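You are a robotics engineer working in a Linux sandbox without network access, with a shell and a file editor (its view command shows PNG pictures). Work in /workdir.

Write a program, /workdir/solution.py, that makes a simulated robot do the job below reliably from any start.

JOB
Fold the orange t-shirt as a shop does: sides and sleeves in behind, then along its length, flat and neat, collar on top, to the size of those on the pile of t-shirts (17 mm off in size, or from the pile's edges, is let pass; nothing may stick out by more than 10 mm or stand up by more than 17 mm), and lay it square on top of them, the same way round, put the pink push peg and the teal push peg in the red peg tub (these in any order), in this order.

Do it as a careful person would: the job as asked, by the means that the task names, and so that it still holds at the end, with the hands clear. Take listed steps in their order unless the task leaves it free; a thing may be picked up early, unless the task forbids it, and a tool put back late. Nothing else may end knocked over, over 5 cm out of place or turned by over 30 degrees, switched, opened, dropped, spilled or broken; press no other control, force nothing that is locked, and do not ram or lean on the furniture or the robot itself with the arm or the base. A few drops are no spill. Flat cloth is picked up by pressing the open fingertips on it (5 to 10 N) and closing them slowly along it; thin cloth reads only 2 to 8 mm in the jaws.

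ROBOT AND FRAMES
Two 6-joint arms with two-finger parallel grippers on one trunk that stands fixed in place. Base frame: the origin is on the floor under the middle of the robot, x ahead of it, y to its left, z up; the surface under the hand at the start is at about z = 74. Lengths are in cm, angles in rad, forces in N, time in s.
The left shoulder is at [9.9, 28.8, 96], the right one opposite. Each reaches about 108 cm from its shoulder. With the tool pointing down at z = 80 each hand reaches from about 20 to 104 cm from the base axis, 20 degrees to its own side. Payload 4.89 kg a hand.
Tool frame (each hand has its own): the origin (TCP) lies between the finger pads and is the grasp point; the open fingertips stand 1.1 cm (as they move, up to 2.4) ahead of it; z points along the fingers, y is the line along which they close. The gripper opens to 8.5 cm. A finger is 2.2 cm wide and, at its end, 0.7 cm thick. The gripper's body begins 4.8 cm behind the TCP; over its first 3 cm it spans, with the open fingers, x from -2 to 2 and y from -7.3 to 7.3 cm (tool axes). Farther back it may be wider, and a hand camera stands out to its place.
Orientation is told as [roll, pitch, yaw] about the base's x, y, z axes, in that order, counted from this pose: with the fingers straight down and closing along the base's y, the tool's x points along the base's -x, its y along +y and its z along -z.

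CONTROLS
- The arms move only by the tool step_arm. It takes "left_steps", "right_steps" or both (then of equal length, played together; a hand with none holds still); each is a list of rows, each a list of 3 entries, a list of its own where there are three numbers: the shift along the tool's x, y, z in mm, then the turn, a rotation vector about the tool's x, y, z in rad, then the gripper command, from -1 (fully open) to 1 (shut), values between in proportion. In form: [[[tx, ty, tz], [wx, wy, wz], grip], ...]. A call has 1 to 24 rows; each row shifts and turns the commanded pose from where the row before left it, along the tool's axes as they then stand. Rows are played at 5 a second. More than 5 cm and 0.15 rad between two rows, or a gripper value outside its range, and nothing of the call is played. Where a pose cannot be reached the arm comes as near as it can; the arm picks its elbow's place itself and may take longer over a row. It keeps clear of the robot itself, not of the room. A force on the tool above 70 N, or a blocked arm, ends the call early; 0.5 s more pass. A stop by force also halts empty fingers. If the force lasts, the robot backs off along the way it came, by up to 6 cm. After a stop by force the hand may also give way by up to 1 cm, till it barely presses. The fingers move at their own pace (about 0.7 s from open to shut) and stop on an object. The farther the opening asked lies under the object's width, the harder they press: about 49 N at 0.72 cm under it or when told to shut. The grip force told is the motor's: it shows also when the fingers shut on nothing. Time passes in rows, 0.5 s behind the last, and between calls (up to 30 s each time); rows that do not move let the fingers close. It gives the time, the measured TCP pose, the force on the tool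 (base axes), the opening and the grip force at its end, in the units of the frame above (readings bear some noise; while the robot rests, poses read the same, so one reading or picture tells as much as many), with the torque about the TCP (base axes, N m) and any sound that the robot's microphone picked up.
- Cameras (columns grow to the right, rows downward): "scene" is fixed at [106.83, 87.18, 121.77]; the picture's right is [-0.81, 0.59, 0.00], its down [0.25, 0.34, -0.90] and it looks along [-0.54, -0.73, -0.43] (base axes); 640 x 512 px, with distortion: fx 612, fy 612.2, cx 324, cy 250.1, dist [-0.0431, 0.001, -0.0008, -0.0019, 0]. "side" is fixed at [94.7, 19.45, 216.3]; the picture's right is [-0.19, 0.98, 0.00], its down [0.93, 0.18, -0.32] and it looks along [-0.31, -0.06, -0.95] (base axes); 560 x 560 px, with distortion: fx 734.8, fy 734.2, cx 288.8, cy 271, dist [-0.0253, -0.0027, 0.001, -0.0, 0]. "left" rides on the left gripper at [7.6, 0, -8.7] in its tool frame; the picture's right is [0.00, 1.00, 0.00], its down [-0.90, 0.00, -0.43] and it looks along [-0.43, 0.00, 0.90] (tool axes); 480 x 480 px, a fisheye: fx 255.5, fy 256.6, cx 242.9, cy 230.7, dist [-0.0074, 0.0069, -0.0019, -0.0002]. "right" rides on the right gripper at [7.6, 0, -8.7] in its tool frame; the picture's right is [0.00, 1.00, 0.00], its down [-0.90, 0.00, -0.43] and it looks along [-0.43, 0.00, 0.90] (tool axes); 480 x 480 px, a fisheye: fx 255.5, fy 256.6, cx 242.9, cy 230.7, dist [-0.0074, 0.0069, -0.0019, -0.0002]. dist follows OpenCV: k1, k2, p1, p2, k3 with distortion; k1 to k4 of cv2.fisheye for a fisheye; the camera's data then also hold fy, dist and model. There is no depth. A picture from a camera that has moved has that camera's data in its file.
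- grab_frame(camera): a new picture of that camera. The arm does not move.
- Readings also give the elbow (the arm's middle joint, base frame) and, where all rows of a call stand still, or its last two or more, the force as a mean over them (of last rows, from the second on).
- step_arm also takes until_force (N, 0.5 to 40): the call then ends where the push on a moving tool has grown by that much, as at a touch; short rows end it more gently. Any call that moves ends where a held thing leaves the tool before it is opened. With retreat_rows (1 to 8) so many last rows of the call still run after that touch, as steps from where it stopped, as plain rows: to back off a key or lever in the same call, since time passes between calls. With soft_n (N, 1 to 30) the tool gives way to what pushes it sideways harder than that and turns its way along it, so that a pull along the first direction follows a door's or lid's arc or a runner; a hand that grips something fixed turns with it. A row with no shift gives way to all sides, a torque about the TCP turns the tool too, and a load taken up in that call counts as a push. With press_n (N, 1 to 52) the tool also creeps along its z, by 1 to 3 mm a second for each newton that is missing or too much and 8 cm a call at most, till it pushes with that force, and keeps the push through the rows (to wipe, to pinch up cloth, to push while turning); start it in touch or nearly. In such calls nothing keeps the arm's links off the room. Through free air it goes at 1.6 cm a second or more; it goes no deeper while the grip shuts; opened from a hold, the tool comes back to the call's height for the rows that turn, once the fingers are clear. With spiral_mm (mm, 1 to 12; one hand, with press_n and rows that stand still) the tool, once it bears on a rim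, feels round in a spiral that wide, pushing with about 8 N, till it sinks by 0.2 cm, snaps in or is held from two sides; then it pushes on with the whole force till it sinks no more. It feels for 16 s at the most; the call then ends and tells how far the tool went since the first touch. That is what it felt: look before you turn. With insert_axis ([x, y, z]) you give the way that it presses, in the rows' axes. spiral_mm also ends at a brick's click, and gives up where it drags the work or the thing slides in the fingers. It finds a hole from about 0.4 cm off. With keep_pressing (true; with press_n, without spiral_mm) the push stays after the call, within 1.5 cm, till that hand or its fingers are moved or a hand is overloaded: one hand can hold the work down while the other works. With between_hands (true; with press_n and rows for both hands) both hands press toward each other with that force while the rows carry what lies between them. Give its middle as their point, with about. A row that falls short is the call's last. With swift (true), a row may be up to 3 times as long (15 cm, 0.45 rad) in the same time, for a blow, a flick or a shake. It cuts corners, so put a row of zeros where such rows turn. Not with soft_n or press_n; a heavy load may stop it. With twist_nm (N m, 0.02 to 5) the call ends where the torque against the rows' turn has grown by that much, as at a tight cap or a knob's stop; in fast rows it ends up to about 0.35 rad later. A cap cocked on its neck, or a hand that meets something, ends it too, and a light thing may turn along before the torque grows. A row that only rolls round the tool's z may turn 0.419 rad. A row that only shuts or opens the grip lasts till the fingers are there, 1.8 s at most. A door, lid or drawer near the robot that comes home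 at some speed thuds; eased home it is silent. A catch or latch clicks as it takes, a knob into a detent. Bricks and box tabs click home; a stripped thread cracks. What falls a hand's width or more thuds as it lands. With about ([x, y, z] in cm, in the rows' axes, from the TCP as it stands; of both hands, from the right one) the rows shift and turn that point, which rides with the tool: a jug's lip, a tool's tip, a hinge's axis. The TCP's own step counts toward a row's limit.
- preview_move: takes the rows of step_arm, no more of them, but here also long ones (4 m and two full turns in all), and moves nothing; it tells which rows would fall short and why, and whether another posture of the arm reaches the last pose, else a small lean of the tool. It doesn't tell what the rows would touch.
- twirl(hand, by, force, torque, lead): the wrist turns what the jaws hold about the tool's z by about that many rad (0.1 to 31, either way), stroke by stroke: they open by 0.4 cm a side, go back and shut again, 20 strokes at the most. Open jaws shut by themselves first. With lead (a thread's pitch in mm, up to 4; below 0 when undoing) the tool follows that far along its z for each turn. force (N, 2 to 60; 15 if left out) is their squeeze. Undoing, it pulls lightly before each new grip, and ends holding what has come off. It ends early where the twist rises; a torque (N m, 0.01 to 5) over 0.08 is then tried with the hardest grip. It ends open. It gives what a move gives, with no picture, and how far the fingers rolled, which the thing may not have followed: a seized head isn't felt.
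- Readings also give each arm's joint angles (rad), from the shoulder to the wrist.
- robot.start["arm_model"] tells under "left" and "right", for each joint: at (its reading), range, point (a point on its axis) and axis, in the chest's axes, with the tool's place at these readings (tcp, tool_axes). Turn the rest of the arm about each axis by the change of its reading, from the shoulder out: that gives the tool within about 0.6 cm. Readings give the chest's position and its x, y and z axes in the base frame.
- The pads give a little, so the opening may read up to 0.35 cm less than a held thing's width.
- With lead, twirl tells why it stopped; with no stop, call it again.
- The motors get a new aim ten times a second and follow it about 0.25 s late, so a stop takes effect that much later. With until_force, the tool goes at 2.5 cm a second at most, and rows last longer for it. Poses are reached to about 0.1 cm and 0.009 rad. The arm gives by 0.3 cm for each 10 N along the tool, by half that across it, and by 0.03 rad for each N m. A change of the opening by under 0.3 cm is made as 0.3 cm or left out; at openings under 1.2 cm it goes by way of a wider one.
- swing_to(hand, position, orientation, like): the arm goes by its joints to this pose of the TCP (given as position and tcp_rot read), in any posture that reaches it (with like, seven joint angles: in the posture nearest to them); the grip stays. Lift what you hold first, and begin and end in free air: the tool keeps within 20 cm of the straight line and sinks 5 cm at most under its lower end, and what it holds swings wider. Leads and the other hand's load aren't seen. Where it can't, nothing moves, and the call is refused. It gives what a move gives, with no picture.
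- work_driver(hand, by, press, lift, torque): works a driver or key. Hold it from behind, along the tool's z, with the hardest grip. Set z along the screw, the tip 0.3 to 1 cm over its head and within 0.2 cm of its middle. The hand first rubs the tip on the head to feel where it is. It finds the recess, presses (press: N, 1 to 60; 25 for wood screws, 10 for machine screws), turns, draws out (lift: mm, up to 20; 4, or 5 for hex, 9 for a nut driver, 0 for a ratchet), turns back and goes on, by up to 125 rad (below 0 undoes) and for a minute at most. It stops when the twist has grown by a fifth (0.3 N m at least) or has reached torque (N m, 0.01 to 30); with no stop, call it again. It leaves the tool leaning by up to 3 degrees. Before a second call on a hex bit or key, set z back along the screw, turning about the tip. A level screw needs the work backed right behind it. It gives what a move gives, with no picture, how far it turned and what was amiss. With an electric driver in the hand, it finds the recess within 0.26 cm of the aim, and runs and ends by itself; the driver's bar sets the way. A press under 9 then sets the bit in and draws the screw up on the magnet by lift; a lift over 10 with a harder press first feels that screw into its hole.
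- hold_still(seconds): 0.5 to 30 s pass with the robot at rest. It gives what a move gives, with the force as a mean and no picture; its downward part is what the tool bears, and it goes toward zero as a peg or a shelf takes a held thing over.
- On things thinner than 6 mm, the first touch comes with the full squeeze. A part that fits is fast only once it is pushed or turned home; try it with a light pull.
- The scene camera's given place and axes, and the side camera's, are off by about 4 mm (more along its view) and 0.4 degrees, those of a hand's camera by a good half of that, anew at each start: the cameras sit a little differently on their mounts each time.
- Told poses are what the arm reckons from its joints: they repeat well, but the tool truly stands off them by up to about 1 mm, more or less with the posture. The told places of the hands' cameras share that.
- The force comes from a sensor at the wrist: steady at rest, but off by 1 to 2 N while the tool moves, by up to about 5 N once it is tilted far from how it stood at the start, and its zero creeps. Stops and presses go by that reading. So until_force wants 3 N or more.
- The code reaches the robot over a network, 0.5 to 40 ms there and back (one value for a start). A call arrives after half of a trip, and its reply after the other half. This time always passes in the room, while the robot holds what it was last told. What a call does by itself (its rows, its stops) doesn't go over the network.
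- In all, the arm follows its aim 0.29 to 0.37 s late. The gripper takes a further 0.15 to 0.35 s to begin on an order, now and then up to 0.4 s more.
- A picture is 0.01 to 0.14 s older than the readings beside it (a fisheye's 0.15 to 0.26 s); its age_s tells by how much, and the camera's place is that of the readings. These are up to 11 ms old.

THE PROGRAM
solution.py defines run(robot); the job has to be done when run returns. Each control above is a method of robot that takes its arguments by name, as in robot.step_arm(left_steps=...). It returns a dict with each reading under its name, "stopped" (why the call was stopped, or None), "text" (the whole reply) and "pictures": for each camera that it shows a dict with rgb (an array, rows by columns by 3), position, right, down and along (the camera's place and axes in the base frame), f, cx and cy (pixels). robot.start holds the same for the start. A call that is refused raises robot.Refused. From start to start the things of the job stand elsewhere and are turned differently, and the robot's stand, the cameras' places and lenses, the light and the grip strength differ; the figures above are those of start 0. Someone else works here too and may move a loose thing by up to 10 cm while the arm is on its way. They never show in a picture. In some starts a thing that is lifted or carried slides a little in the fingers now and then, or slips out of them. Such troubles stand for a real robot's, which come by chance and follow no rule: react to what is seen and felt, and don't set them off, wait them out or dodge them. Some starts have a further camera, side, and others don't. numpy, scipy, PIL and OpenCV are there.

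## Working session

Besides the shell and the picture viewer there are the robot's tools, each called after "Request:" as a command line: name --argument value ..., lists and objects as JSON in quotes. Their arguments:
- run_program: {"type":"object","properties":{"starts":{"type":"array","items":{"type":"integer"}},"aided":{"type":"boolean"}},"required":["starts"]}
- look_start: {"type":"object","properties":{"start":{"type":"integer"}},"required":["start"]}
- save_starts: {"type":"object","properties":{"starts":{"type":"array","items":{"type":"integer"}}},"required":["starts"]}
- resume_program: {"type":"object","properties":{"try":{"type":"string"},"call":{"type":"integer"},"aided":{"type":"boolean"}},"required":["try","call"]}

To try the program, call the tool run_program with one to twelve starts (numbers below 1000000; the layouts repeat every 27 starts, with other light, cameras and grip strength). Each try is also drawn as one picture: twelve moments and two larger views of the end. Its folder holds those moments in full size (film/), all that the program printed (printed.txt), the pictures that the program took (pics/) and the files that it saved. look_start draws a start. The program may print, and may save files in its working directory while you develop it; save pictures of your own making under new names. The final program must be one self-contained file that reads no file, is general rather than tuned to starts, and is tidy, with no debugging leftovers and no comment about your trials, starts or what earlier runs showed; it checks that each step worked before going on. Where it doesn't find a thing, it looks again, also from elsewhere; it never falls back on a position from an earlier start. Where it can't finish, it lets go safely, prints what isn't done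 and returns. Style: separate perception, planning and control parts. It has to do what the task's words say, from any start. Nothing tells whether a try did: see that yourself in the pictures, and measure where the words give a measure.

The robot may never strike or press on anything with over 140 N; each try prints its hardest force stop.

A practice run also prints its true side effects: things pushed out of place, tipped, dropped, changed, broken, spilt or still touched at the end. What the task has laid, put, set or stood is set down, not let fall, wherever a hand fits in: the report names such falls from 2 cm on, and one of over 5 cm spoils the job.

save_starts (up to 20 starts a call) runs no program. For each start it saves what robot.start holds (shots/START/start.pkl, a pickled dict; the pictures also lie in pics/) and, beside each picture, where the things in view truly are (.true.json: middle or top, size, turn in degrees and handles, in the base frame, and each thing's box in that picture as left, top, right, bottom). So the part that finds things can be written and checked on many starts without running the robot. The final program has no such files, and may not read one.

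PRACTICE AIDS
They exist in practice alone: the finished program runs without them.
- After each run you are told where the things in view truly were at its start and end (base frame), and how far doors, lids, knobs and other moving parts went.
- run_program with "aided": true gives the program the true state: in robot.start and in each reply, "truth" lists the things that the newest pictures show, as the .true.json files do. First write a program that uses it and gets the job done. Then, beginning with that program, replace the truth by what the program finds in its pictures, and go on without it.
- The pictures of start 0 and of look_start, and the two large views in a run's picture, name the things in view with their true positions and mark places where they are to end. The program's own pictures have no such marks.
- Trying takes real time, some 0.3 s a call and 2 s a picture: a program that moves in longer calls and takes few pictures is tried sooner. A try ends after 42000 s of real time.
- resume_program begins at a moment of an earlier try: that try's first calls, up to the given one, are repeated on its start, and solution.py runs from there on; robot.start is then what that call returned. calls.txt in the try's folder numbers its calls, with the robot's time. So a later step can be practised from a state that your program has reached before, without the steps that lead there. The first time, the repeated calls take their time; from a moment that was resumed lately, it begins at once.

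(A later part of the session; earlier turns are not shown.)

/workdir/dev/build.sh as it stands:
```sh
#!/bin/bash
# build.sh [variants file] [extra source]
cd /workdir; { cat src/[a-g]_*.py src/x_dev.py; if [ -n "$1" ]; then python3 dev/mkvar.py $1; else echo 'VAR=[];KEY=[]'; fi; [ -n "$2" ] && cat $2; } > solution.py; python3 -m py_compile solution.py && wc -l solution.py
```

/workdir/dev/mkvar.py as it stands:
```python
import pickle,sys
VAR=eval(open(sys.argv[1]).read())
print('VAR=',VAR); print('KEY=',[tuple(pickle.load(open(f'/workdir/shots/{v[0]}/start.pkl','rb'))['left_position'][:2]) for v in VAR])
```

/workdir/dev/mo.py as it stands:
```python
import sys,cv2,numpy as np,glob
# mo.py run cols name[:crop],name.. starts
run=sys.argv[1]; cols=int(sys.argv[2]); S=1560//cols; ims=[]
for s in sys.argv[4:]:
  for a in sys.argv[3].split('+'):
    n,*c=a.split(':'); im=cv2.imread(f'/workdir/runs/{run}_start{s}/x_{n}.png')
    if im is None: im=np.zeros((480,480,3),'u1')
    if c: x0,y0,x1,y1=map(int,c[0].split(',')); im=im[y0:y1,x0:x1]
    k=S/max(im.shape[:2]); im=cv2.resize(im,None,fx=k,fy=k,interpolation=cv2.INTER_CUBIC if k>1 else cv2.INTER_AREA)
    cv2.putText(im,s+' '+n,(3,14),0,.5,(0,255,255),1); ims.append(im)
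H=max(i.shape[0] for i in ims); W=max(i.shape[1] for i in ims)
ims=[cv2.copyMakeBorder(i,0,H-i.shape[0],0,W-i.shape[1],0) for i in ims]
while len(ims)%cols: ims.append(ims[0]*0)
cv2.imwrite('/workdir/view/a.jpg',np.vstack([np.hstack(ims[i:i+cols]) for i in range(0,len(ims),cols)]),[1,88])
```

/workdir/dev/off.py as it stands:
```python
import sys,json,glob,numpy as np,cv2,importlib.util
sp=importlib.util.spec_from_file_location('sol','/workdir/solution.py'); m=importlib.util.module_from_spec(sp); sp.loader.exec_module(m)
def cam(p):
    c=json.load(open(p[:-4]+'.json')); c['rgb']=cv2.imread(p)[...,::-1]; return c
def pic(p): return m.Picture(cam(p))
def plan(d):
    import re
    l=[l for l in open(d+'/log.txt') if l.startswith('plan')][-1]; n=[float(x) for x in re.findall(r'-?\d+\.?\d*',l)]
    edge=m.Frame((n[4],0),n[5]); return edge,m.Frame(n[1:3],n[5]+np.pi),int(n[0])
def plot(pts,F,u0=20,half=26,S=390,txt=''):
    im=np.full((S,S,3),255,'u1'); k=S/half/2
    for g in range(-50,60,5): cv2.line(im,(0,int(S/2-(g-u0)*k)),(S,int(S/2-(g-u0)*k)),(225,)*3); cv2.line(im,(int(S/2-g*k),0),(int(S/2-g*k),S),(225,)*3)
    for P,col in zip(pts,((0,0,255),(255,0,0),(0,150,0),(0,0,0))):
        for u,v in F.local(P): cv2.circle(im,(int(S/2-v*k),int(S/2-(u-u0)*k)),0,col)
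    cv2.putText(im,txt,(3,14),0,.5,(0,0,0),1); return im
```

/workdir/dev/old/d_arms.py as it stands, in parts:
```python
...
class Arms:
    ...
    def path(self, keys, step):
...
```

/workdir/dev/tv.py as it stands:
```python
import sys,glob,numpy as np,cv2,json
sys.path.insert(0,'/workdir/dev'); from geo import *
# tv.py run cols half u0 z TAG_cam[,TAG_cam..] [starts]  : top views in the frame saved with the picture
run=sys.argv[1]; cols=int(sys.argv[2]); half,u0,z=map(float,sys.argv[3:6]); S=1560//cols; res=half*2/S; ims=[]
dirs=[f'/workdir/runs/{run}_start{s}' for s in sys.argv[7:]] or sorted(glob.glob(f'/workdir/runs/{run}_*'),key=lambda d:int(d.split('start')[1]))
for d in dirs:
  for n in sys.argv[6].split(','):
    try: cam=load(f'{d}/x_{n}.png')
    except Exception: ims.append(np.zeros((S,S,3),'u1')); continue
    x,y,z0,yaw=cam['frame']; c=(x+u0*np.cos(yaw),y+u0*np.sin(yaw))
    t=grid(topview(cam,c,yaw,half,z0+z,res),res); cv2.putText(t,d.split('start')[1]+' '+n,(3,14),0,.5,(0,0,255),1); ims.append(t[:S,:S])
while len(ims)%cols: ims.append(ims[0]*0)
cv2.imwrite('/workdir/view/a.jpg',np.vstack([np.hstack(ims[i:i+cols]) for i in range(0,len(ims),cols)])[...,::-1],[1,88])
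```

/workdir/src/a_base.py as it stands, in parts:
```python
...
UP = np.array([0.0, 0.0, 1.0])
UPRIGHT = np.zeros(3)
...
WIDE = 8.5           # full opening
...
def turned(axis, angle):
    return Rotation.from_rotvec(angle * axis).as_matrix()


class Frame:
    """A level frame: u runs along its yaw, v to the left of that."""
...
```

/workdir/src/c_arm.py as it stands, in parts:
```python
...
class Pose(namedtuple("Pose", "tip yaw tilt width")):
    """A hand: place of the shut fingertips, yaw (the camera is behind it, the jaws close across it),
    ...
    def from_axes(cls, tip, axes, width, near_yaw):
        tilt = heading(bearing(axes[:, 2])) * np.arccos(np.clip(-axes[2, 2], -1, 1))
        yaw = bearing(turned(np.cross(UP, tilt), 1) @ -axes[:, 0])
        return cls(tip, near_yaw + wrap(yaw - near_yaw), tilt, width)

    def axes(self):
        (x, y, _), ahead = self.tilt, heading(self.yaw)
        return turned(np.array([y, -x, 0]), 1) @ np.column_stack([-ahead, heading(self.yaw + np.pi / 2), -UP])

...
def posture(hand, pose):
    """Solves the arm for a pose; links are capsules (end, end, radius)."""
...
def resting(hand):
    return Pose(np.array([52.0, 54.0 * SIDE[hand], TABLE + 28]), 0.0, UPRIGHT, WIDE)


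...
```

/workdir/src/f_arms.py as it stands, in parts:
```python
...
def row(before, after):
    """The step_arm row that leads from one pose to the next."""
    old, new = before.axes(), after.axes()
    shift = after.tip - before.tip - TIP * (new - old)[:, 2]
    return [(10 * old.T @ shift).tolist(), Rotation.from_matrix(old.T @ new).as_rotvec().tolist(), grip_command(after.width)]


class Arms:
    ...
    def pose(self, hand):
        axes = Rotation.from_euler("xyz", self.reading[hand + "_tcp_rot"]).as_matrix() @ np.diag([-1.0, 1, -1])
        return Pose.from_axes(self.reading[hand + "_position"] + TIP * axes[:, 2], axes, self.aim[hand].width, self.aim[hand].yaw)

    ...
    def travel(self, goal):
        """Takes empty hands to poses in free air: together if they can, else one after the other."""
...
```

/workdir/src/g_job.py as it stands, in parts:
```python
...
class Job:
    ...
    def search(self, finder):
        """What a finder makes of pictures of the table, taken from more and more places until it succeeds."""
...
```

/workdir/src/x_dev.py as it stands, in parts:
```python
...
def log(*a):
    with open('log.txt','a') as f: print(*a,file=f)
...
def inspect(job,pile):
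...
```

```bash
cd /workdir; cat > /tmp/g.py <<'E'
import sys; sys.path.insert(0,'dev')
from off import *
from scipy.spatial.transform import Rotation
def P(pos,rot,near):
    ax=Rotation.from_euler('xyz',rot).as_matrix()@np.diag([-1.,1,-1]); return m.Pose.from_axes(np.array(pos)+2.4*ax[:,2],ax,0,near)
def detail(l,r):
    A,B=m.posture('left',l),m.posture('right',r); sh=np.linspace(0,1,9)[:,None]; out=[]
    for i,(a,b,ra) in enumerate(A.links):
        for j,(c,d,rb) in enumerate(B.links):
            out.append((round(np.linalg.norm((a+sh*(b-a))[:,None]-(c+sh*(d-c))[None],axis=2).min()-ra-rb,1),i,j))
    print(sorted(out)[:4],round(A.stretch,1),round(B.stretch,1),round(A.twist,2),round(B.twist,2))
    return A,B
A,B=detail(P([76.51, 41.11, 112.03],[0.002, 0.12, -2.725],-2.7),P([39.01, 29.98, 111.9],[0.349, -0.293, 0.22],0))
for a in(A,B): print(np.round([np.r_[x,y] for x,y,_ in a.links],0))
detail(P([76.53, 41.03, 111.96],[0.002, 0.12, -2.725],-2.7),P([39.02, 29.83, 111.01],[0.391, -0.293, 0.182],0))
detail(P([76.69, 40.38, 111.46],[-0.002, 0.099, -2.731],-2.7),P([38.95, 29.69, 110.03],[0.435, -0.293, 0.132],0))
detail(P([43.26, -29.72, 111.84],[-0.426, -0.29, -0.186],0),P([81.05, -40.22, 112.16],[-0.004, 0.065, 2.745],2.7))
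import re
for d in sorted(glob.glob('runs/01[67]_*')):
    L=open(d+'/log.txt').read().splitlines()
    i=[k for k,l in enumerate(L) if l.startswith('# A2')]
    if not i: continue
    l=L[i[0]-1]; n=[eval(x) for x in re.findall(r'\[[^\]]*\]',l)]
    print(d,n[0],n[3],'SHORT' in L[i[0]+2],end=' '); detail(P(n[0],n[1],n[1][2]),P(n[3],n[4],n[4][2]))
E
python3 /tmp/g.py
```

```text
[(np.float64(3.8), 1, 5), (np.float64(3.9), 1, 4), (np.float64(4.2), 0, 5), (np.float64(4.2), 0, 8)] 68.7 67.2 -2.9 -0.69
[[  8.  28.  96.  25.  31. 135.]
 [ 25.  31. 135.  23.  47. 135.]
 [ 23.  45. 135.  62.  51. 135.]
 [ 61.  54. 135.  64.  38. 135.]
 [ 60.  38. 134.  74.  40. 136.]
 [ 73.  40. 140.  76.  41. 120.]
 [ 76.  41. 120.  77.  41. 111.]
 [ 74.  45. 119.  78.  36. 119.]
 [ 70.  38. 121.  83.  44. 122.]]
[[ -5. -34.  96.   6. -18. 134.]
 [  6. -18. 134.  19. -27. 134.]
 [ 17. -26. 134.  39.   6. 129.]
 [ 42.   4. 129.  29.  13. 129.]
 [ 27.  10. 128.  34.  20. 134.]
 [ 34.  19. 137.  37.  27. 119.]
 [ 37.  27. 119.  39.  30. 111.]
 [ 39.  23. 117.  36.  32. 120.]
 [ 43.  27. 123.  29.  25. 118.]]
[(np.float64(4.5), 0, 8), (np.float64(4.6), 1, 5), (np.float64(4.7), 1, 4), (np.float64(5.0), 0, 5)] 68.7 65.8 -2.89 -0.72
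[(np.float64(4.3), 0, 8), (np.float64(5.0), 1, 4), (np.float64(5.0), 1, 5), (np.float64(5.4), 0, 4)] 69.1 64.3 -2.89 -0.77
[(np.float64(3.9), 5, 1), (np.float64(4.2), 8, 0), (np.float64(4.3), 5, 0), (np.float64(5.1), 4, 1)] 67.2 73.9 0.67 2.9
runs/016_start0 [82.62, 38.57, 112.11] [45.12, 28.22, 112.1] False [(np.float64(4.6), 1, 5), (np.float64(5.0), 0, 5), (np.float64(5.5), 0, 8), (np.float64(5.6), 1, 4)] 74.0 68.0 -2.89 -0.64
runs/016_start1 [54.76, -27.31, 111.93] [91.99, -37.22, 112.14] False [(np.float64(5.0), 4, 1), (np.float64(5.1), 5, 1), (np.float64(5.4), 4, 0), (np.float64(5.5), 5, 0)] 76.9 76.5 0.56 2.9
runs/016_start13 [45.38, -28.3, 112.03] [82.91, -38.64, 112.18] False [(np.float64(4.5), 5, 1), (np.float64(4.9), 5, 0), (np.float64(5.4), 8, 0), (np.float64(5.6), 4, 1)] 68.1 74.2 0.64 2.89
runs/016_start17 [54.54, -23.8, 112.37] [91.94, -33.37, 112.17] False [(np.float64(5.6), 5, 1), (np.float64(5.8), 4, 1), (np.float64(6.0), 5, 0), (np.float64(6.2), 4, 0)] 75.2 76.6 0.55 2.9
runs/016_start2 [39.7, -24.43, 111.68] [77.54, -34.92, 111.63] False [(np.float64(5.7), 5, 1), (np.float64(6.1), 5, 0), (np.float64(6.1), 8, 0), (np.float64(6.5), 7, 0)] 62.5 72.6 0.66 2.9
runs/016_start20 [44.93, -21.75, 112.08] [82.79, -31.87, 111.97] False [(np.float64(4.9), 5, 1), (np.float64(5.3), 5, 0), (np.float64(6.0), 7, 1), (np.float64(6.4), 7, 0)] 65.1 76.1 0.59 2.9
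runs/016_start24 [49.95, -30.44, 112.15] [87.06, -40.47, 112.23] False [(np.float64(4.8), 5, 1), (np.float64(4.9), 4, 1), (np.float64(5.2), 5, 0), (np.float64(5.2), 8, 0)] 77.3 75.0 0.6 2.9
runs/016_start32 [77.93, 39.78, 112.1] [40.38, 29.14, 111.98] False [(np.float64(4.5), 0, 8), (np.float64(4.7), 1, 5), (np.float64(5.1), 0, 5), (np.float64(5.3), 1, 4)] 71.4 65.5 -2.89 -0.7
runs/016_start5 [77.32, 39.81, 112.14] [39.93, 29.1, 111.89] False [(np.float64(4.7), 0, 8), (np.float64(5.0), 1, 5), (np.float64(5.4), 0, 5), (np.float64(5.5), 1, 4)] 70.7 65.3 -2.89 -0.7
runs/016_start59 [77.4, 41.11, 112.13] [39.82, 30.48, 112.0] True [(np.float64(3.7), 0, 8), (np.float64(4.0), 1, 5), (np.float64(4.4), 0, 5), (np.float64(4.5), 1, 4)] 70.9 66.3 -2.9 -0.7
runs/016_start7 [40.21, -24.42, 111.94] [78.13, -34.9, 112.0] False [(np.float64(5.3), 5, 1), (np.float64(5.7), 5, 0), (np.float64(5.8), 8, 0), (np.float64(6.0), 7, 0)] 62.9 73.4 0.65 2.91
runs/016_start9 [49.94, -30.26, 111.97] [87.24, -39.81, 112.31] False [(np.float64(5.0), 4, 1), (np.float64(5.1), 5, 1), (np.float64(5.4), 4, 0), (np.float64(5.5), 5, 0)] 77.2 74.7 0.61 2.89
runs/017_start0 [80.79, 40.04, 112.03] [43.17, 29.59, 111.94] False [(np.float64(3.9), 1, 5), (np.float64(4.1), 0, 8), (np.float64(4.3), 0, 5), (np.float64(5.2), 1, 4)] 73.9 67.0 -2.9 -0.67
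runs/017_start1 [52.15, -31.59, 112.07] [89.17, -41.5, 112.29] False [(np.float64(4.8), 4, 1), (np.float64(5.1), 5, 1), (np.float64(5.2), 4, 0), (np.float64(5.5), 3, 1)] 77.4 74.8 0.6 2.9
runs/017_start13 [43.26, -29.72, 111.84] [81.05, -40.22, 112.16] True [(np.float64(3.9), 5, 1), (np.float64(4.2), 8, 0), (np.float64(4.3), 5, 0), (np.float64(5.1), 4, 1)] 67.2 73.9 0.67 2.9
runs/017_start17 [52.74, -25.2, 112.18] [90.07, -34.81, 112.22] False [(np.float64(5.2), 5, 1), (np.float64(5.6), 5, 0), (np.float64(5.8), 4, 1), (np.float64(5.9), 8, 1)] 75.4 76.6 0.56 2.9
runs/017_start2 [37.69, -23.05, 112.06] [75.52, -33.38, 112.02] False [(np.float64(5.4), 5, 1), (np.float64(5.8), 5, 0), (np.float64(6.0), 4, 1), (np.float64(6.1), 8, 0)] 62.1 71.2 0.68 2.89
runs/017_start20 [43.24, -23.17, 111.96] [80.81, -33.35, 112.05] False [(np.float64(5.6), 5, 1), (np.float64(6.0), 5, 0), (np.float64(6.8), 4, 1), (np.float64(7.0), 8, 0)] 64.3 74.2 0.62 2.89
runs/017_start24 [48.1, -27.56, 112.22] [85.27, -37.33, 112.11] False [(np.float64(4.9), 5, 1), (np.float64(5.1), 8, 0), (np.float64(5.2), 4, 1), (np.float64(5.3), 5, 0)] 76.4 74.9 0.6 2.89
runs/017_start32 [75.11, 39.6, 112.27] [37.49, 29.24, 112.01] False [(np.float64(4.1), 0, 8), (np.float64(4.3), 1, 5), (np.float64(4.4), 1, 4), (np.float64(4.7), 0, 5)] 67.6 65.6 -2.89 -0.72
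runs/017_start5 [75.3, 39.68, 112.15] [37.91, 29.25, 112.01] False [(np.float64(4.3), 0, 8), (np.float64(4.4), 1, 5), (np.float64(4.5), 1, 4), (np.float64(4.8), 0, 5)] 67.7 65.8 -2.88 -0.72
runs/017_start59 [76.51, 41.11, 112.03] [39.01, 29.98, 111.9] True [(np.float64(3.8), 1, 5), (np.float64(3.9), 1, 4), (np.float64(4.2), 0, 5), (np.float64(4.2), 0, 8)] 68.7 67.2 -2.9 -0.69
runs/017_start7 [38.19, -24.3, 112.24] [76.18, -34.84, 112.05] False [(np.float64(5.7), 5, 1), (np.float64(5.8), 8, 0), (np.float64(6.1), 5, 0), (np.float64(6.4), 7, 0)] 62.1 71.6 0.68 2.9
runs/017_start9 [48.14, -26.15, 112.22] [85.27, -35.44, 112.08] False [(np.float64(5.2), 8, 1), (np.float64(5.3), 8, 0), (np.float64(5.6), 5, 1), (np.float64(5.7), 4, 1)] 77.7 75.0 0.59 2.89
```

```bash
cd /workdir; cat > dev/e_map.py <<'E'

def DEV(job,steps):
    A=job.arms; R=A.robot
    def go():
        out=[]
        A.travel({'left':resting('left'),'right':Pose(np.array([52,-12,92.]),np.pi/2,UPRIGHT,WIDE)})
        for diag in (0,.3,.6):
          for y in (-14,-11,-8,-5,-2):
            for pitch in (.6,.7,.8,.9):
              for lean in (0.05,.2,.4):
                F=Frame((0,y),diag); yaw=F.yaw+np.pi/2
                ax=turned(F.v,-pitch)@turned(F.u,lean)@Pose(None,yaw,UPRIGHT,WIDE).axes()
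                xs=np.arange(48,30,-.75); back=1.3
                P=[Pose.from_axes(np.array([x,y,74.])+F.u*(back*np.sin(pitch)+4.25*np.cos(pitch))+UP*(-3-back*np.cos(pitch)+4.25*np.sin(pitch)),ax,WIDE,yaw) for x in xs]
                P=[A.pose('right')]+P
                t=R.preview_move(right_steps=[row(a,b) for a,b in zip(P,P[1:])])['text']
                import re
                k=re.search(r'row[s]? (\d+)',t); n=int(k.group(1)) if k else 99
                log('map',diag,y,pitch,lean,xs[n-1] if k else None,t[:200] if len(out)<12 else '')
                out.append(n)
    return [('map',go)]
E
dev/build.sh "" dev/e_map.py
```

```text
1396 solution.py
```

Request:
run_program --starts '[5]' --aided true

```text
start 5: the program ran to its end; ended at 12 s after 182 calls; force stops 0; side effects: none; picture: runs/018_start5/film.png
truly, at the start (base frame, cm): orange t-shirt middle [68.6, 5.1, 74.2], its own corners (two of the hem, then the upper outer ends) [[43.6, 18.8, 74.2], [47.7, -14.3, 74.2], [83.1, -18.6, 74.3], [76.9, 31.5, 74.3]], the middle of its top edge [88.7, 7.5, 74.2], 100% lying open; pink push peg middle [56.0, 49.1, 74.8], turned -80.0 degrees; red peg tub top [77.8, 42.5, 74.4], turned -104.0 degrees; teal push peg middle [64.8, -17.4, 74.8], turned -157.0 degrees; red peg tub middle [77.8, 42.5, 76.5], turned -104.0 degrees; folded blue t-shirt middle [65.6, -40.3, 79.2], turned -60.0 degrees; folded yellow t-shirt middle [65.8, -40.0, 77.1], turned -59.0 degrees
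truly, at the end (base frame, cm): orange t-shirt middle [68.6, 5.1, 74.2], its own corners (two of the hem, then the upper outer ends) [[43.6, 18.8, 74.2], [47.7, -14.3, 74.2], [83.1, -18.6, 74.3], [76.9, 31.5, 74.3]], the middle of its top edge [88.7, 7.5, 74.2], 100% lying open; pink push peg middle [56.0, 49.1, 74.8], turned -80.0 degrees; red peg tub top [77.8, 42.5, 74.4], turned -104.0 degrees; teal push peg middle [64.8, -17.4, 74.8], turned -157.0 degrees; folded blue t-shirt middle [65.6, -40.3, 79.2], turned -60.0 degrees; folded yellow t-shirt middle [65.8, -40.0, 77.1], turned -59.0 degrees; folded green t-shirt middle [65.7, -40.9, 75.0], turned -62.0 degrees; red peg tub middle [77.8, 42.5, 76.5], turned -104.0 degrees
```

```bash
cd /workdir; grep ^map runs/018_start5/log.txt | head -4 | cut -c1-300; python3 - <<'E'
import collections
D=collections.OrderedDict()
for l in open('/workdir/runs/018_start5/log.txt'):
    if l.startswith('map'):
        p=l.split(); D.setdefault((p[1],p[2]),[]).append(p[5])
print('cols: pitch .6 .7 .8 .9 x lean .05 .2 .4')
for k,v in D.items(): print(k,' | '.join(' '.join('%5s'%x for x in v[i:i+3]) for i in range(0,12,3)))
E
```

```text
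map 0 -14 0.6 0.05 None every row is in reach
map 0 -14 0.6 0.2 30.75 right hand would fall short: row 24 (row 24: the arm would meet the robot's body; short by 0.8 cm and 0.0 rad; no clear posture reaches the last pose from here; it does with the tool turned by [-0.209
map 0 -14 0.6 0.4 36.0 right hand would fall short: row 17, 18, 19, 20, 21, 22, 23, 24 (row 17: the arm would meet the robot's body; short by 0.7 cm and 0.0 rad; no clear posture reaches the last pose from here; it does wit
map 0 -14 0.7 0.05 None every row is in reach
cols: pitch .6 .7 .8 .9 x lean .05 .2 .4
('0', '-14')  None 30.75  36.0 |  None 36.75 38.25 | 41.25 41.25 41.25 | 44.25 44.25 42.75
('0', '-11')  None  None  33.0 |  None  None 38.25 |  40.5 41.25 41.25 | 44.25  43.5 42.75
('0', '-8')  None  None 32.25 |  None  None  37.5 | 39.75  40.5  40.5 |  43.5  43.5  42.0
('0', '-5')  None  None 33.75 |  None  None  37.5 | 39.75  40.5  40.5 |  43.5  43.5  42.0
('0', '-2')  None  None  33.0 |  None  None  37.5 |  39.0  40.5  40.5 |  43.5 42.75 41.25
('0.3', '-14')  None 32.25  34.5 | 32.25 35.25  37.5 |  40.5  39.0 39.75 |  43.5  42.0 41.25
('0.3', '-11')  None  None 32.25 |  None  31.5  34.5 | 39.75  39.0  37.5 | 42.75  42.0 39.75
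('0.3', '-8')  None  None  None |  None  34.5  34.5 | 39.75  39.0  37.5 | 42.75 41.25 39.75
('0.3', '-5')  None  None  None |  None  34.5  34.5 | 39.75  39.0  37.5 | 42.75 41.25  39.0
('0.3', '-2')  None  None  None |  None 33.75 33.75 |  39.0 38.25 36.75 |  42.0  40.5 38.25
('0.6', '-14') 30.75  31.5  31.5 | 33.75 35.25  34.5 | 38.25 38.25  37.5 | 41.25 39.75  39.0
('0.6', '-11')  None  None  None |  None 32.25 32.25 | 38.25  36.0 35.25 | 41.25  39.0 36.75
('0.6', '-8')  None  None  None |  None  None  None |  37.5  36.0  33.0 |  40.5  39.0  36.0
('0.6', '-5')  None  None  None |  None  None  None |  37.5 35.25  33.0 |  40.5 38.25 35.25
('0.6', '-2')  None  None  None |  None  None  None |  37.5 35.25  33.0 | 39.75  37.5 35.25
```

```bash
cd /workdir; cat > /tmp/g.py <<'E'
import sys; sys.path.insert(0,'dev')
from off import *
from scipy.spatial.transform import Rotation
def mk(diag,y,pitch,lean,x):
    F=m.Frame((0,y),diag); yaw=F.yaw+np.pi/2; back=1.3
    ax=m.turned(F.v,-pitch)@m.turned(F.u,lean)@m.Pose(None,yaw,m.UPRIGHT,8.5).axes()
    return m.Pose.from_axes(np.array([x,y,74.])+F.u*(back*np.sin(pitch)+4.25*np.cos(pitch))+m.UP*(-3-back*np.cos(pitch)+4.25*np.sin(pitch)),ax,8.5,yaw)
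for l in open('/workdir/runs/018_start5/log.txt'):
    if l.startswith('map'):
        p=l.split(); a=[float(x) for x in p[1:5]]
        if a[1] not in (-11,-5) or a[0]>.4: continue
        x=30 if p[5]=='None' else float(p[5])+.37
        L=m.posture('right',mk(*a,x)).links
        print(a,p[5],'fore',L[2][1].round(1),'kn',L[3][1].round(1),'wr',L[4][1].round(1))
def P(pos,rot,near):
    ax=Rotation.from_euler('xyz',rot).as_matrix()@np.diag([-1.,1,-1]); return m.Pose.from_axes(np.array(pos)+2.4*ax[:,2],ax,0,near)
for pos in ([37.35, -4.73, 74.29],[37.75, -4.7, 74.15]):
    L=m.posture('right',P(pos,[-0.688, -0.208, 1.787],1.7)).links; print('fore',L[2][1].round(1),'kn',L[3][1].round(1),'wr',L[4][1].round(1))
E
python3 /tmp/g.py
```

```text
[0.0, -11.0, 0.6, 0.05] None fore [ 21.1 -27.6  89.4] kn [ 12.7 -18.1  89.4] wr [ 19.2 -12.3  94.3]
[0.0, -11.0, 0.6, 0.2] None fore [ 20.  -31.4  88.1] kn [ 12.8 -21.   88.1] wr [ 19.5 -16.3  93.8]
[0.0, -11.0, 0.6, 0.4] 33.0 fore [ 20.8 -35.9  86.2] kn [ 16.5 -24.   86.2] wr [ 23.8 -21.4  92.5]
[0.0, -11.0, 0.7, 0.05] None fore [ 19.9 -27.3  87.6] kn [ 11.  -18.2  87.6] wr [ 17.  -12.3  93.1]
[0.0, -11.0, 0.7, 0.2] None fore [ 19.  -31.   86.3] kn [ 11.2 -21.   86.3] wr [ 17.3 -16.3  92.7]
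[0.0, -11.0, 0.7, 0.4] 38.25 fore [ 23.9 -35.6  84.5] kn [ 20.1 -23.5  84.5] wr [ 26.9 -21.4  91.5]
[0.0, -11.0, 0.8, 0.05] 40.5 fore [ 26.7 -27.   85. ] kn [ 19.5 -16.5  85. ] wr [ 25.7 -12.3  91.7]
[0.0, -11.0, 0.8, 0.2] 41.25 fore [ 26.5 -30.7  84.1] kn [ 20.7 -19.4  84.1] wr [ 26.8 -16.3  91.3]
[0.0, -11.0, 0.8, 0.4] 41.25 fore [ 25.4 -35.4  82.6] kn [ 21.7 -23.2  82.6] wr [ 27.9 -21.4  90.2]
[0.0, -11.0, 0.9, 0.05] 44.25 fore [ 28.7 -26.6  82.6] kn [ 21.8 -16.   82.6] wr [ 27.5 -12.3  90. ]
[0.0, -11.0, 0.9, 0.2] 43.5 fore [ 27.3 -30.4  81.9] kn [ 21.6 -19.1  81.9] wr [ 27.1 -16.3  89.7]
[0.0, -11.0, 0.9, 0.4] 42.75 fore [ 25.8 -35.2  80.6] kn [ 22.  -23.1  80.6] wr [ 27.6 -21.4  88.8]
[0.0, -5.0, 0.6, 0.05] None fore [ 22.9 -21.4  89.8] kn [ 13.4 -13.1  89.8] wr [19.2 -6.3 94.3]
[0.0, -5.0, 0.6, 0.2] None fore [ 22.4 -25.2  88.3] kn [ 13.5 -16.1  88.3] wr [ 19.5 -10.3  93.8]
[0.0, -5.0, 0.6, 0.4] 33.75 fore [ 24.5 -30.2  86.1] kn [ 18.  -19.3  86.1] wr [ 24.5 -15.4  92.5]
[0.0, -5.0, 0.7, 0.05] None fore [ 21.6 -21.   88.1] kn [ 11.6 -13.2  88.1] wr [17.  -6.3 93.1]
[0.0, -5.0, 0.7, 0.2] None fore [ 21.2 -24.7  86.6] kn [ 11.9 -16.1  86.6] wr [ 17.3 -10.3  92.7]
[0.0, -5.0, 0.7, 0.4] 37.5 fore [ 26.2 -29.9  84.4] kn [ 20.  -18.8  84.4] wr [ 26.2 -15.4  91.5]
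[0.0, -5.0, 0.8, 0.05] 39.75 fore [ 27.8 -20.9  85.4] kn [ 19.2 -11.6  85.4] wr [25.  -6.3 91.7]
[0.0, -5.0, 0.8, 0.2] 40.5 fore [ 28.  -24.7  84.2] kn [ 20.4 -14.5  84.2] wr [ 26.1 -10.3  91.3]
[0.0, -5.0, 0.8, 0.4] 40.5 fore [ 27.6 -29.6  82.5] kn [ 21.5 -18.4  82.5] wr [ 27.2 -15.4  90.2]
[0.0, -5.0, 0.9, 0.05] 43.5 fore [ 29.7 -20.5  82.9] kn [ 21.4 -10.9  82.9] wr [26.7 -6.3 90. ]
[0.0, -5.0, 0.9, 0.2] 43.5 fore [ 29.4 -24.3  82. ] kn [ 21.9 -14.   82. ] wr [ 27.1 -10.3  89.7]
[0.0, -5.0, 0.9, 0.4] 42.0 fore [ 27.9 -29.2  80.6] kn [ 21.8 -18.1  80.6] wr [ 26.8 -15.4  88.8]
[0.3, -11.0, 0.6, 0.05] None fore [ 20.7 -30.6  88.7] kn [ 13.3 -20.3  88.7] wr [ 20.1 -15.4  94.3]
[0.3, -11.0, 0.6, 0.2] None fore [ 20.  -34.1  88. ] kn [ 14.3 -22.8  88. ] wr [ 21.6 -19.1  93.8]
[0.3, -11.0, 0.6, 0.4] 32.25 fore [ 21.  -38.   87.2] kn [ 18.3 -25.6  87.2] wr [ 26.5 -23.7  92.5]
[0.3, -11.0, 0.7, 0.05] None fore [ 19.4 -30.9  86.8] kn [ 11.8 -20.8  86.8] wr [ 17.9 -16.1  93.1]
[0.3, -11.0, 0.7, 0.2] 31.5 fore [ 20.  -34.5  86.1] kn [ 14.5 -23.1  86.1] wr [ 21.3 -19.8  92.7]
[0.3, -11.0, 0.7, 0.4] 34.5 fore [ 21.4 -38.3  85.3] kn [ 19.  -25.8  85.3] wr [ 26.8 -24.4  91.5]
[0.3, -11.0, 0.8, 0.05] 39.75 fore [ 25.6 -31.2  84.5] kn [ 19.8 -19.9  84.5] wr [ 26.  -16.8  91.7]
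[0.3, -11.0, 0.8, 0.2] 39.0 fore [ 24.5 -34.7  84.1] kn [ 20.3 -22.7  84.1] wr [ 26.8 -20.4  91.3]
[0.3, -11.0, 0.8, 0.4] 37.5 fore [ 22.6 -38.6  83.4] kn [ 20.6 -26.1  83.4] wr [ 27.9 -24.9  90.2]
[0.3, -11.0, 0.9, 0.05] 42.75 fore [ 26.9 -31.5  82.2] kn [ 21.5 -20.   82.2] wr [ 27.1 -17.3  90. ]
[0.3, -11.0, 0.9, 0.2] 42.0 fore [ 25.8 -35.   81.9] kn [ 22.  -22.9  81.9] wr [ 27.9 -21.   89.7]
[0.3, -11.0, 0.9, 0.4] 39.75 fore [ 23.5 -39.   81.3] kn [ 21.8 -26.4  81.3] wr [ 28.3 -25.5  88.8]
[0.3, -5.0, 0.6, 0.05] None fore [ 23.  -24.4  88.9] kn [ 14.1 -15.3  88.9] wr [20.1 -9.4 94.3]
[0.3, -5.0, 0.6, 0.2] None fore [ 22.9 -28.1  88. ] kn [ 15.1 -18.1  88. ] wr [ 21.6 -13.1  93.8]
[0.3, -5.0, 0.6, 0.4] None fore [ 22.6 -32.7  86.5] kn [ 16.8 -21.4  86.5] wr [ 23.9 -17.7  92.5]
[0.3, -5.0, 0.7, 0.05] None fore [ 21.6 -24.6  87. ] kn [ 12.5 -15.9  87. ] wr [ 17.9 -10.1  93.1]
[0.3, -5.0, 0.7, 0.2] 34.5 fore [ 25.1 -28.5  86.1] kn [ 18.  -17.9  86.1] wr [ 24.3 -13.8  92.7]
[0.3, -5.0, 0.7, 0.4] 34.5 fore [ 25.  -33.   84.8] kn [ 19.9 -21.3  84.8] wr [ 26.8 -18.4  91.5]
[0.3, -5.0, 0.8, 0.05] 39.75 fore [ 27.8 -25.2  84.6] kn [ 20.3 -14.9  84.6] wr [ 26.  -10.8  91.7]
[0.3, -5.0, 0.8, 0.2] 39.0 fore [ 27.3 -28.8  84. ] kn [ 20.9 -17.9  84. ] wr [ 26.8 -14.4  91.3]
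[0.3, -5.0, 0.8, 0.4] 37.5 fore [ 26.2 -33.3  82.9] kn [ 21.5 -21.4  82.9] wr [ 27.9 -18.9  90.2]
[0.3, -5.0, 0.9, 0.05] 42.75 fore [ 29.1 -25.4  82.3] kn [ 21.9 -14.9  82.3] wr [ 27.1 -11.3  90. ]
[0.3, -5.0, 0.9, 0.2] 41.25 fore [ 28.  -29.1  81.8] kn [ 21.8 -17.9  81.8] wr [ 27.2 -15.   89.7]
[0.3, -5.0, 0.9, 0.4] 39.0 fore [ 26.4 -33.5  80.8] kn [ 21.9 -21.6  80.8] wr [ 27.6 -19.5  88.8]
fore [ 24.9 -26.5  86.1] kn [ 17.1 -16.5  86.1] wr [ 23.2 -11.8  92.6]
fore [ 25.2 -26.5  86. ] kn [ 17.5 -16.4  86. ] wr [ 23.6 -11.8  92.4]
```

```bash
cd /workdir; python3 dev/mo.py 017 4 T3_left+T3_right+T4_right:130,90,370,330+T5_right 0 2 20; cp view/a.jpg view/b.jpg; python3 dev/tv.py 017 4 15 0 1.8 T4_right,T7_right 0 5; cp view/a.jpg view/c.jpg
```

```text
(no output)
```

View /workdir/view/b.jpg

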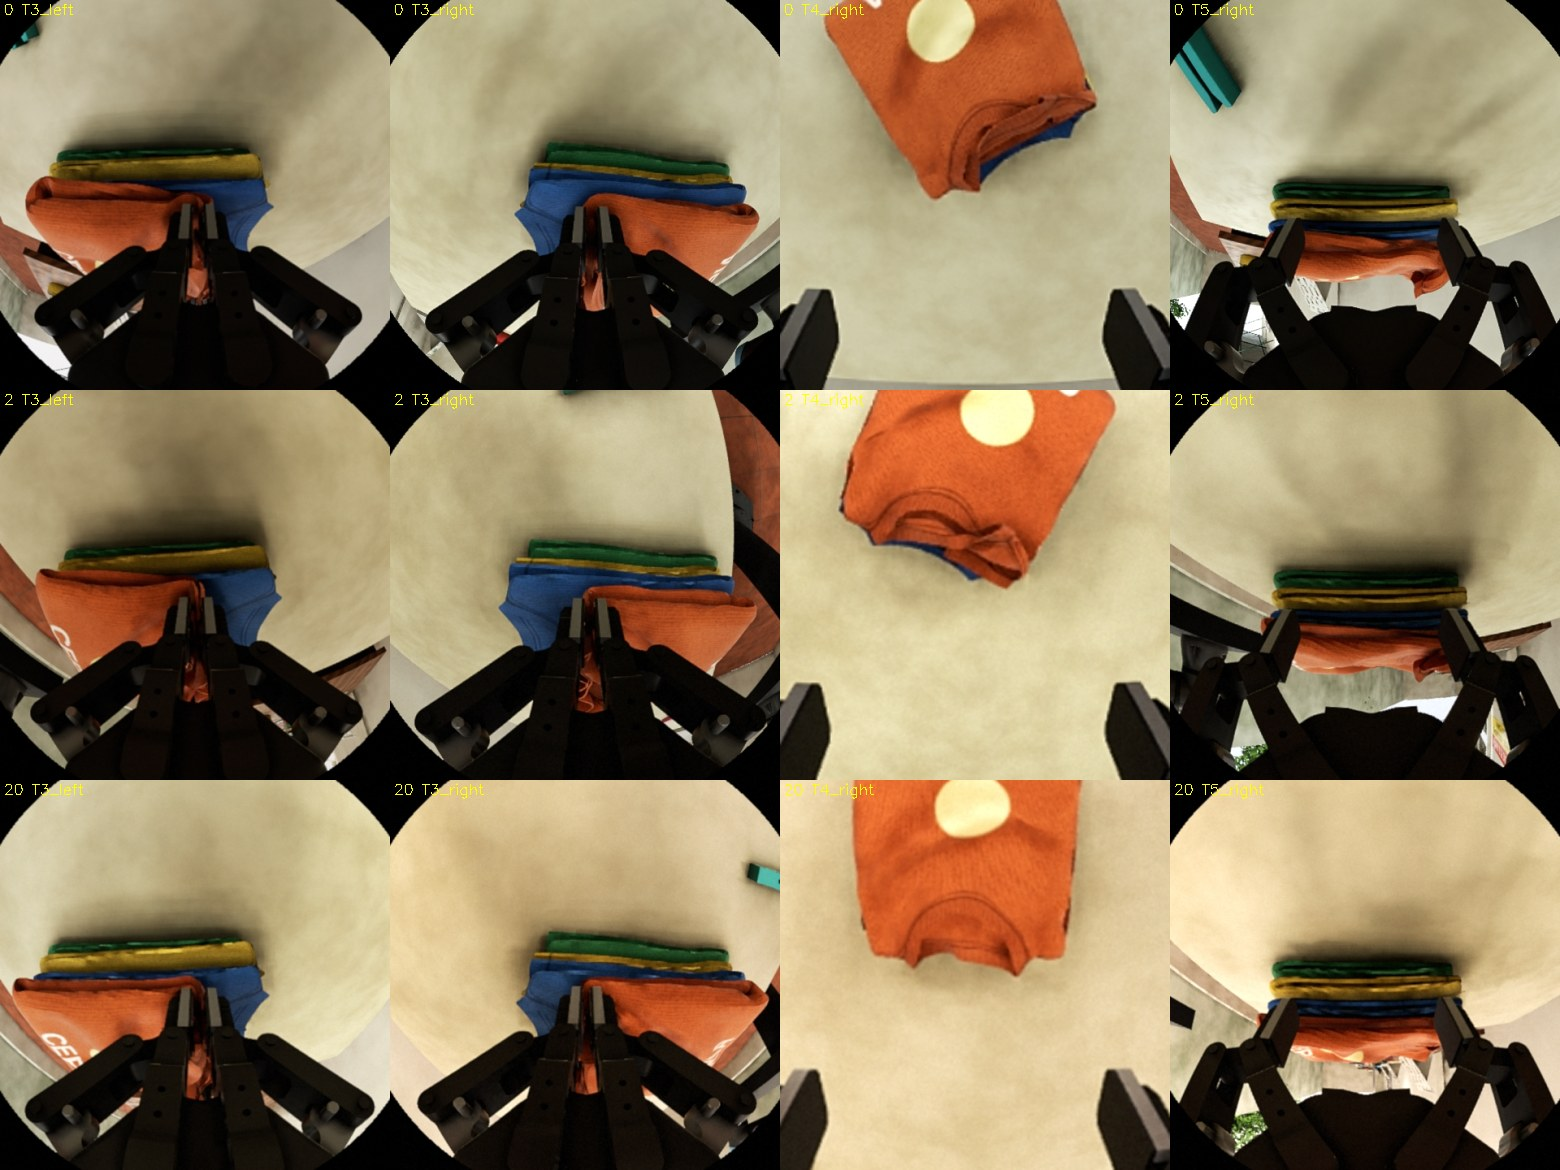

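View /workdir/view/c.jpg

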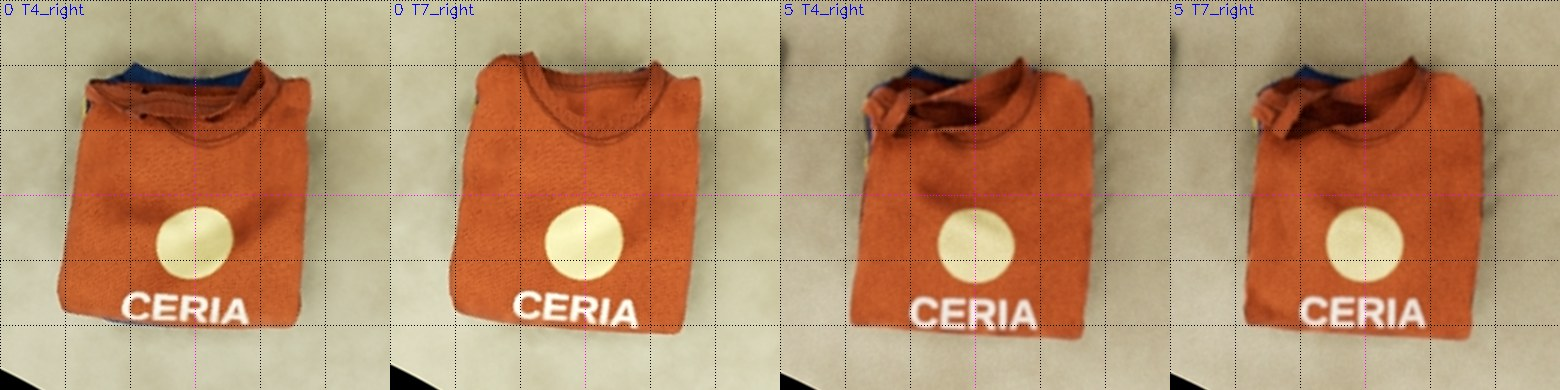

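```bash
cd /workdir; python3 dev/tv.py 017 4 15 0 1.8 T4_right 20 13 17 24; cp view/a.jpg view/c.jpg; python3 - <<'E'
import sys; sys.path.insert(0,'/workdir/dev')
from geo import *
import cv2,numpy as np,json
import inspect; print(inspect.getsource(topview)); print(inspect.getsource(load))
E
python3 dev/mo.py 017 4 T5_right:100,200,380,400+T6_right:100,200,380,400 20 13 17 24 0 5; python3 - <<'E'
import cv2,numpy as np
a=cv2.imread('/workdir/view/a.jpg'); c=cv2.imread('/workdir/view/c.jpg')
h=a.shape[0]//3
rows=[np.hstack([a[i*h:(i+1)*h,j*390:(j+1)*390][::-1,::-1] for j in range(4)]) for i in range(3)]
cv2.imwrite('/workdir/view/a.jpg',np.vstack([c]+rows))
E
```

```text
def topview(cam, c, yaw, half, z, res=0.1):
    hx,hy=(half,half) if np.isscalar(half) else half
    a=np.arange(hx,-hx,-res); b=np.arange(hy,-hy,-res)
    A,B=np.meshgrid(a,b,indexing='ij')
    P=np.stack([c[0]+A*np.cos(yaw)-B*np.sin(yaw), c[1]+A*np.sin(yaw)+B*np.cos(yaw), np.full_like(A,z)],-1)
    u,v,ok=project(cam,P); u[~ok]=-9
    return cv2.remap(np.ascontiguousarray(cam['rgb']),u.astype('f4'),v.astype('f4'),cv2.INTER_CUBIC)

def load(png):
    cam=json.load(open(png[:-4]+'.json')); cam['rgb']=cv2.imread(png)[...,::-1].copy(); return cam
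[ WARN:0@0.042] global loadsave.cpp:275 findDecoder imread_('/workdir/runs/017_start24/x_T5_right.png'): can't open/read file: check file path/integrity
[ WARN:0@0.042] global loadsave.cpp:275 findDecoder imread_('/workdir/runs/017_start24/x_T6_right.png'): can't open/read file: check file path/integrity
```

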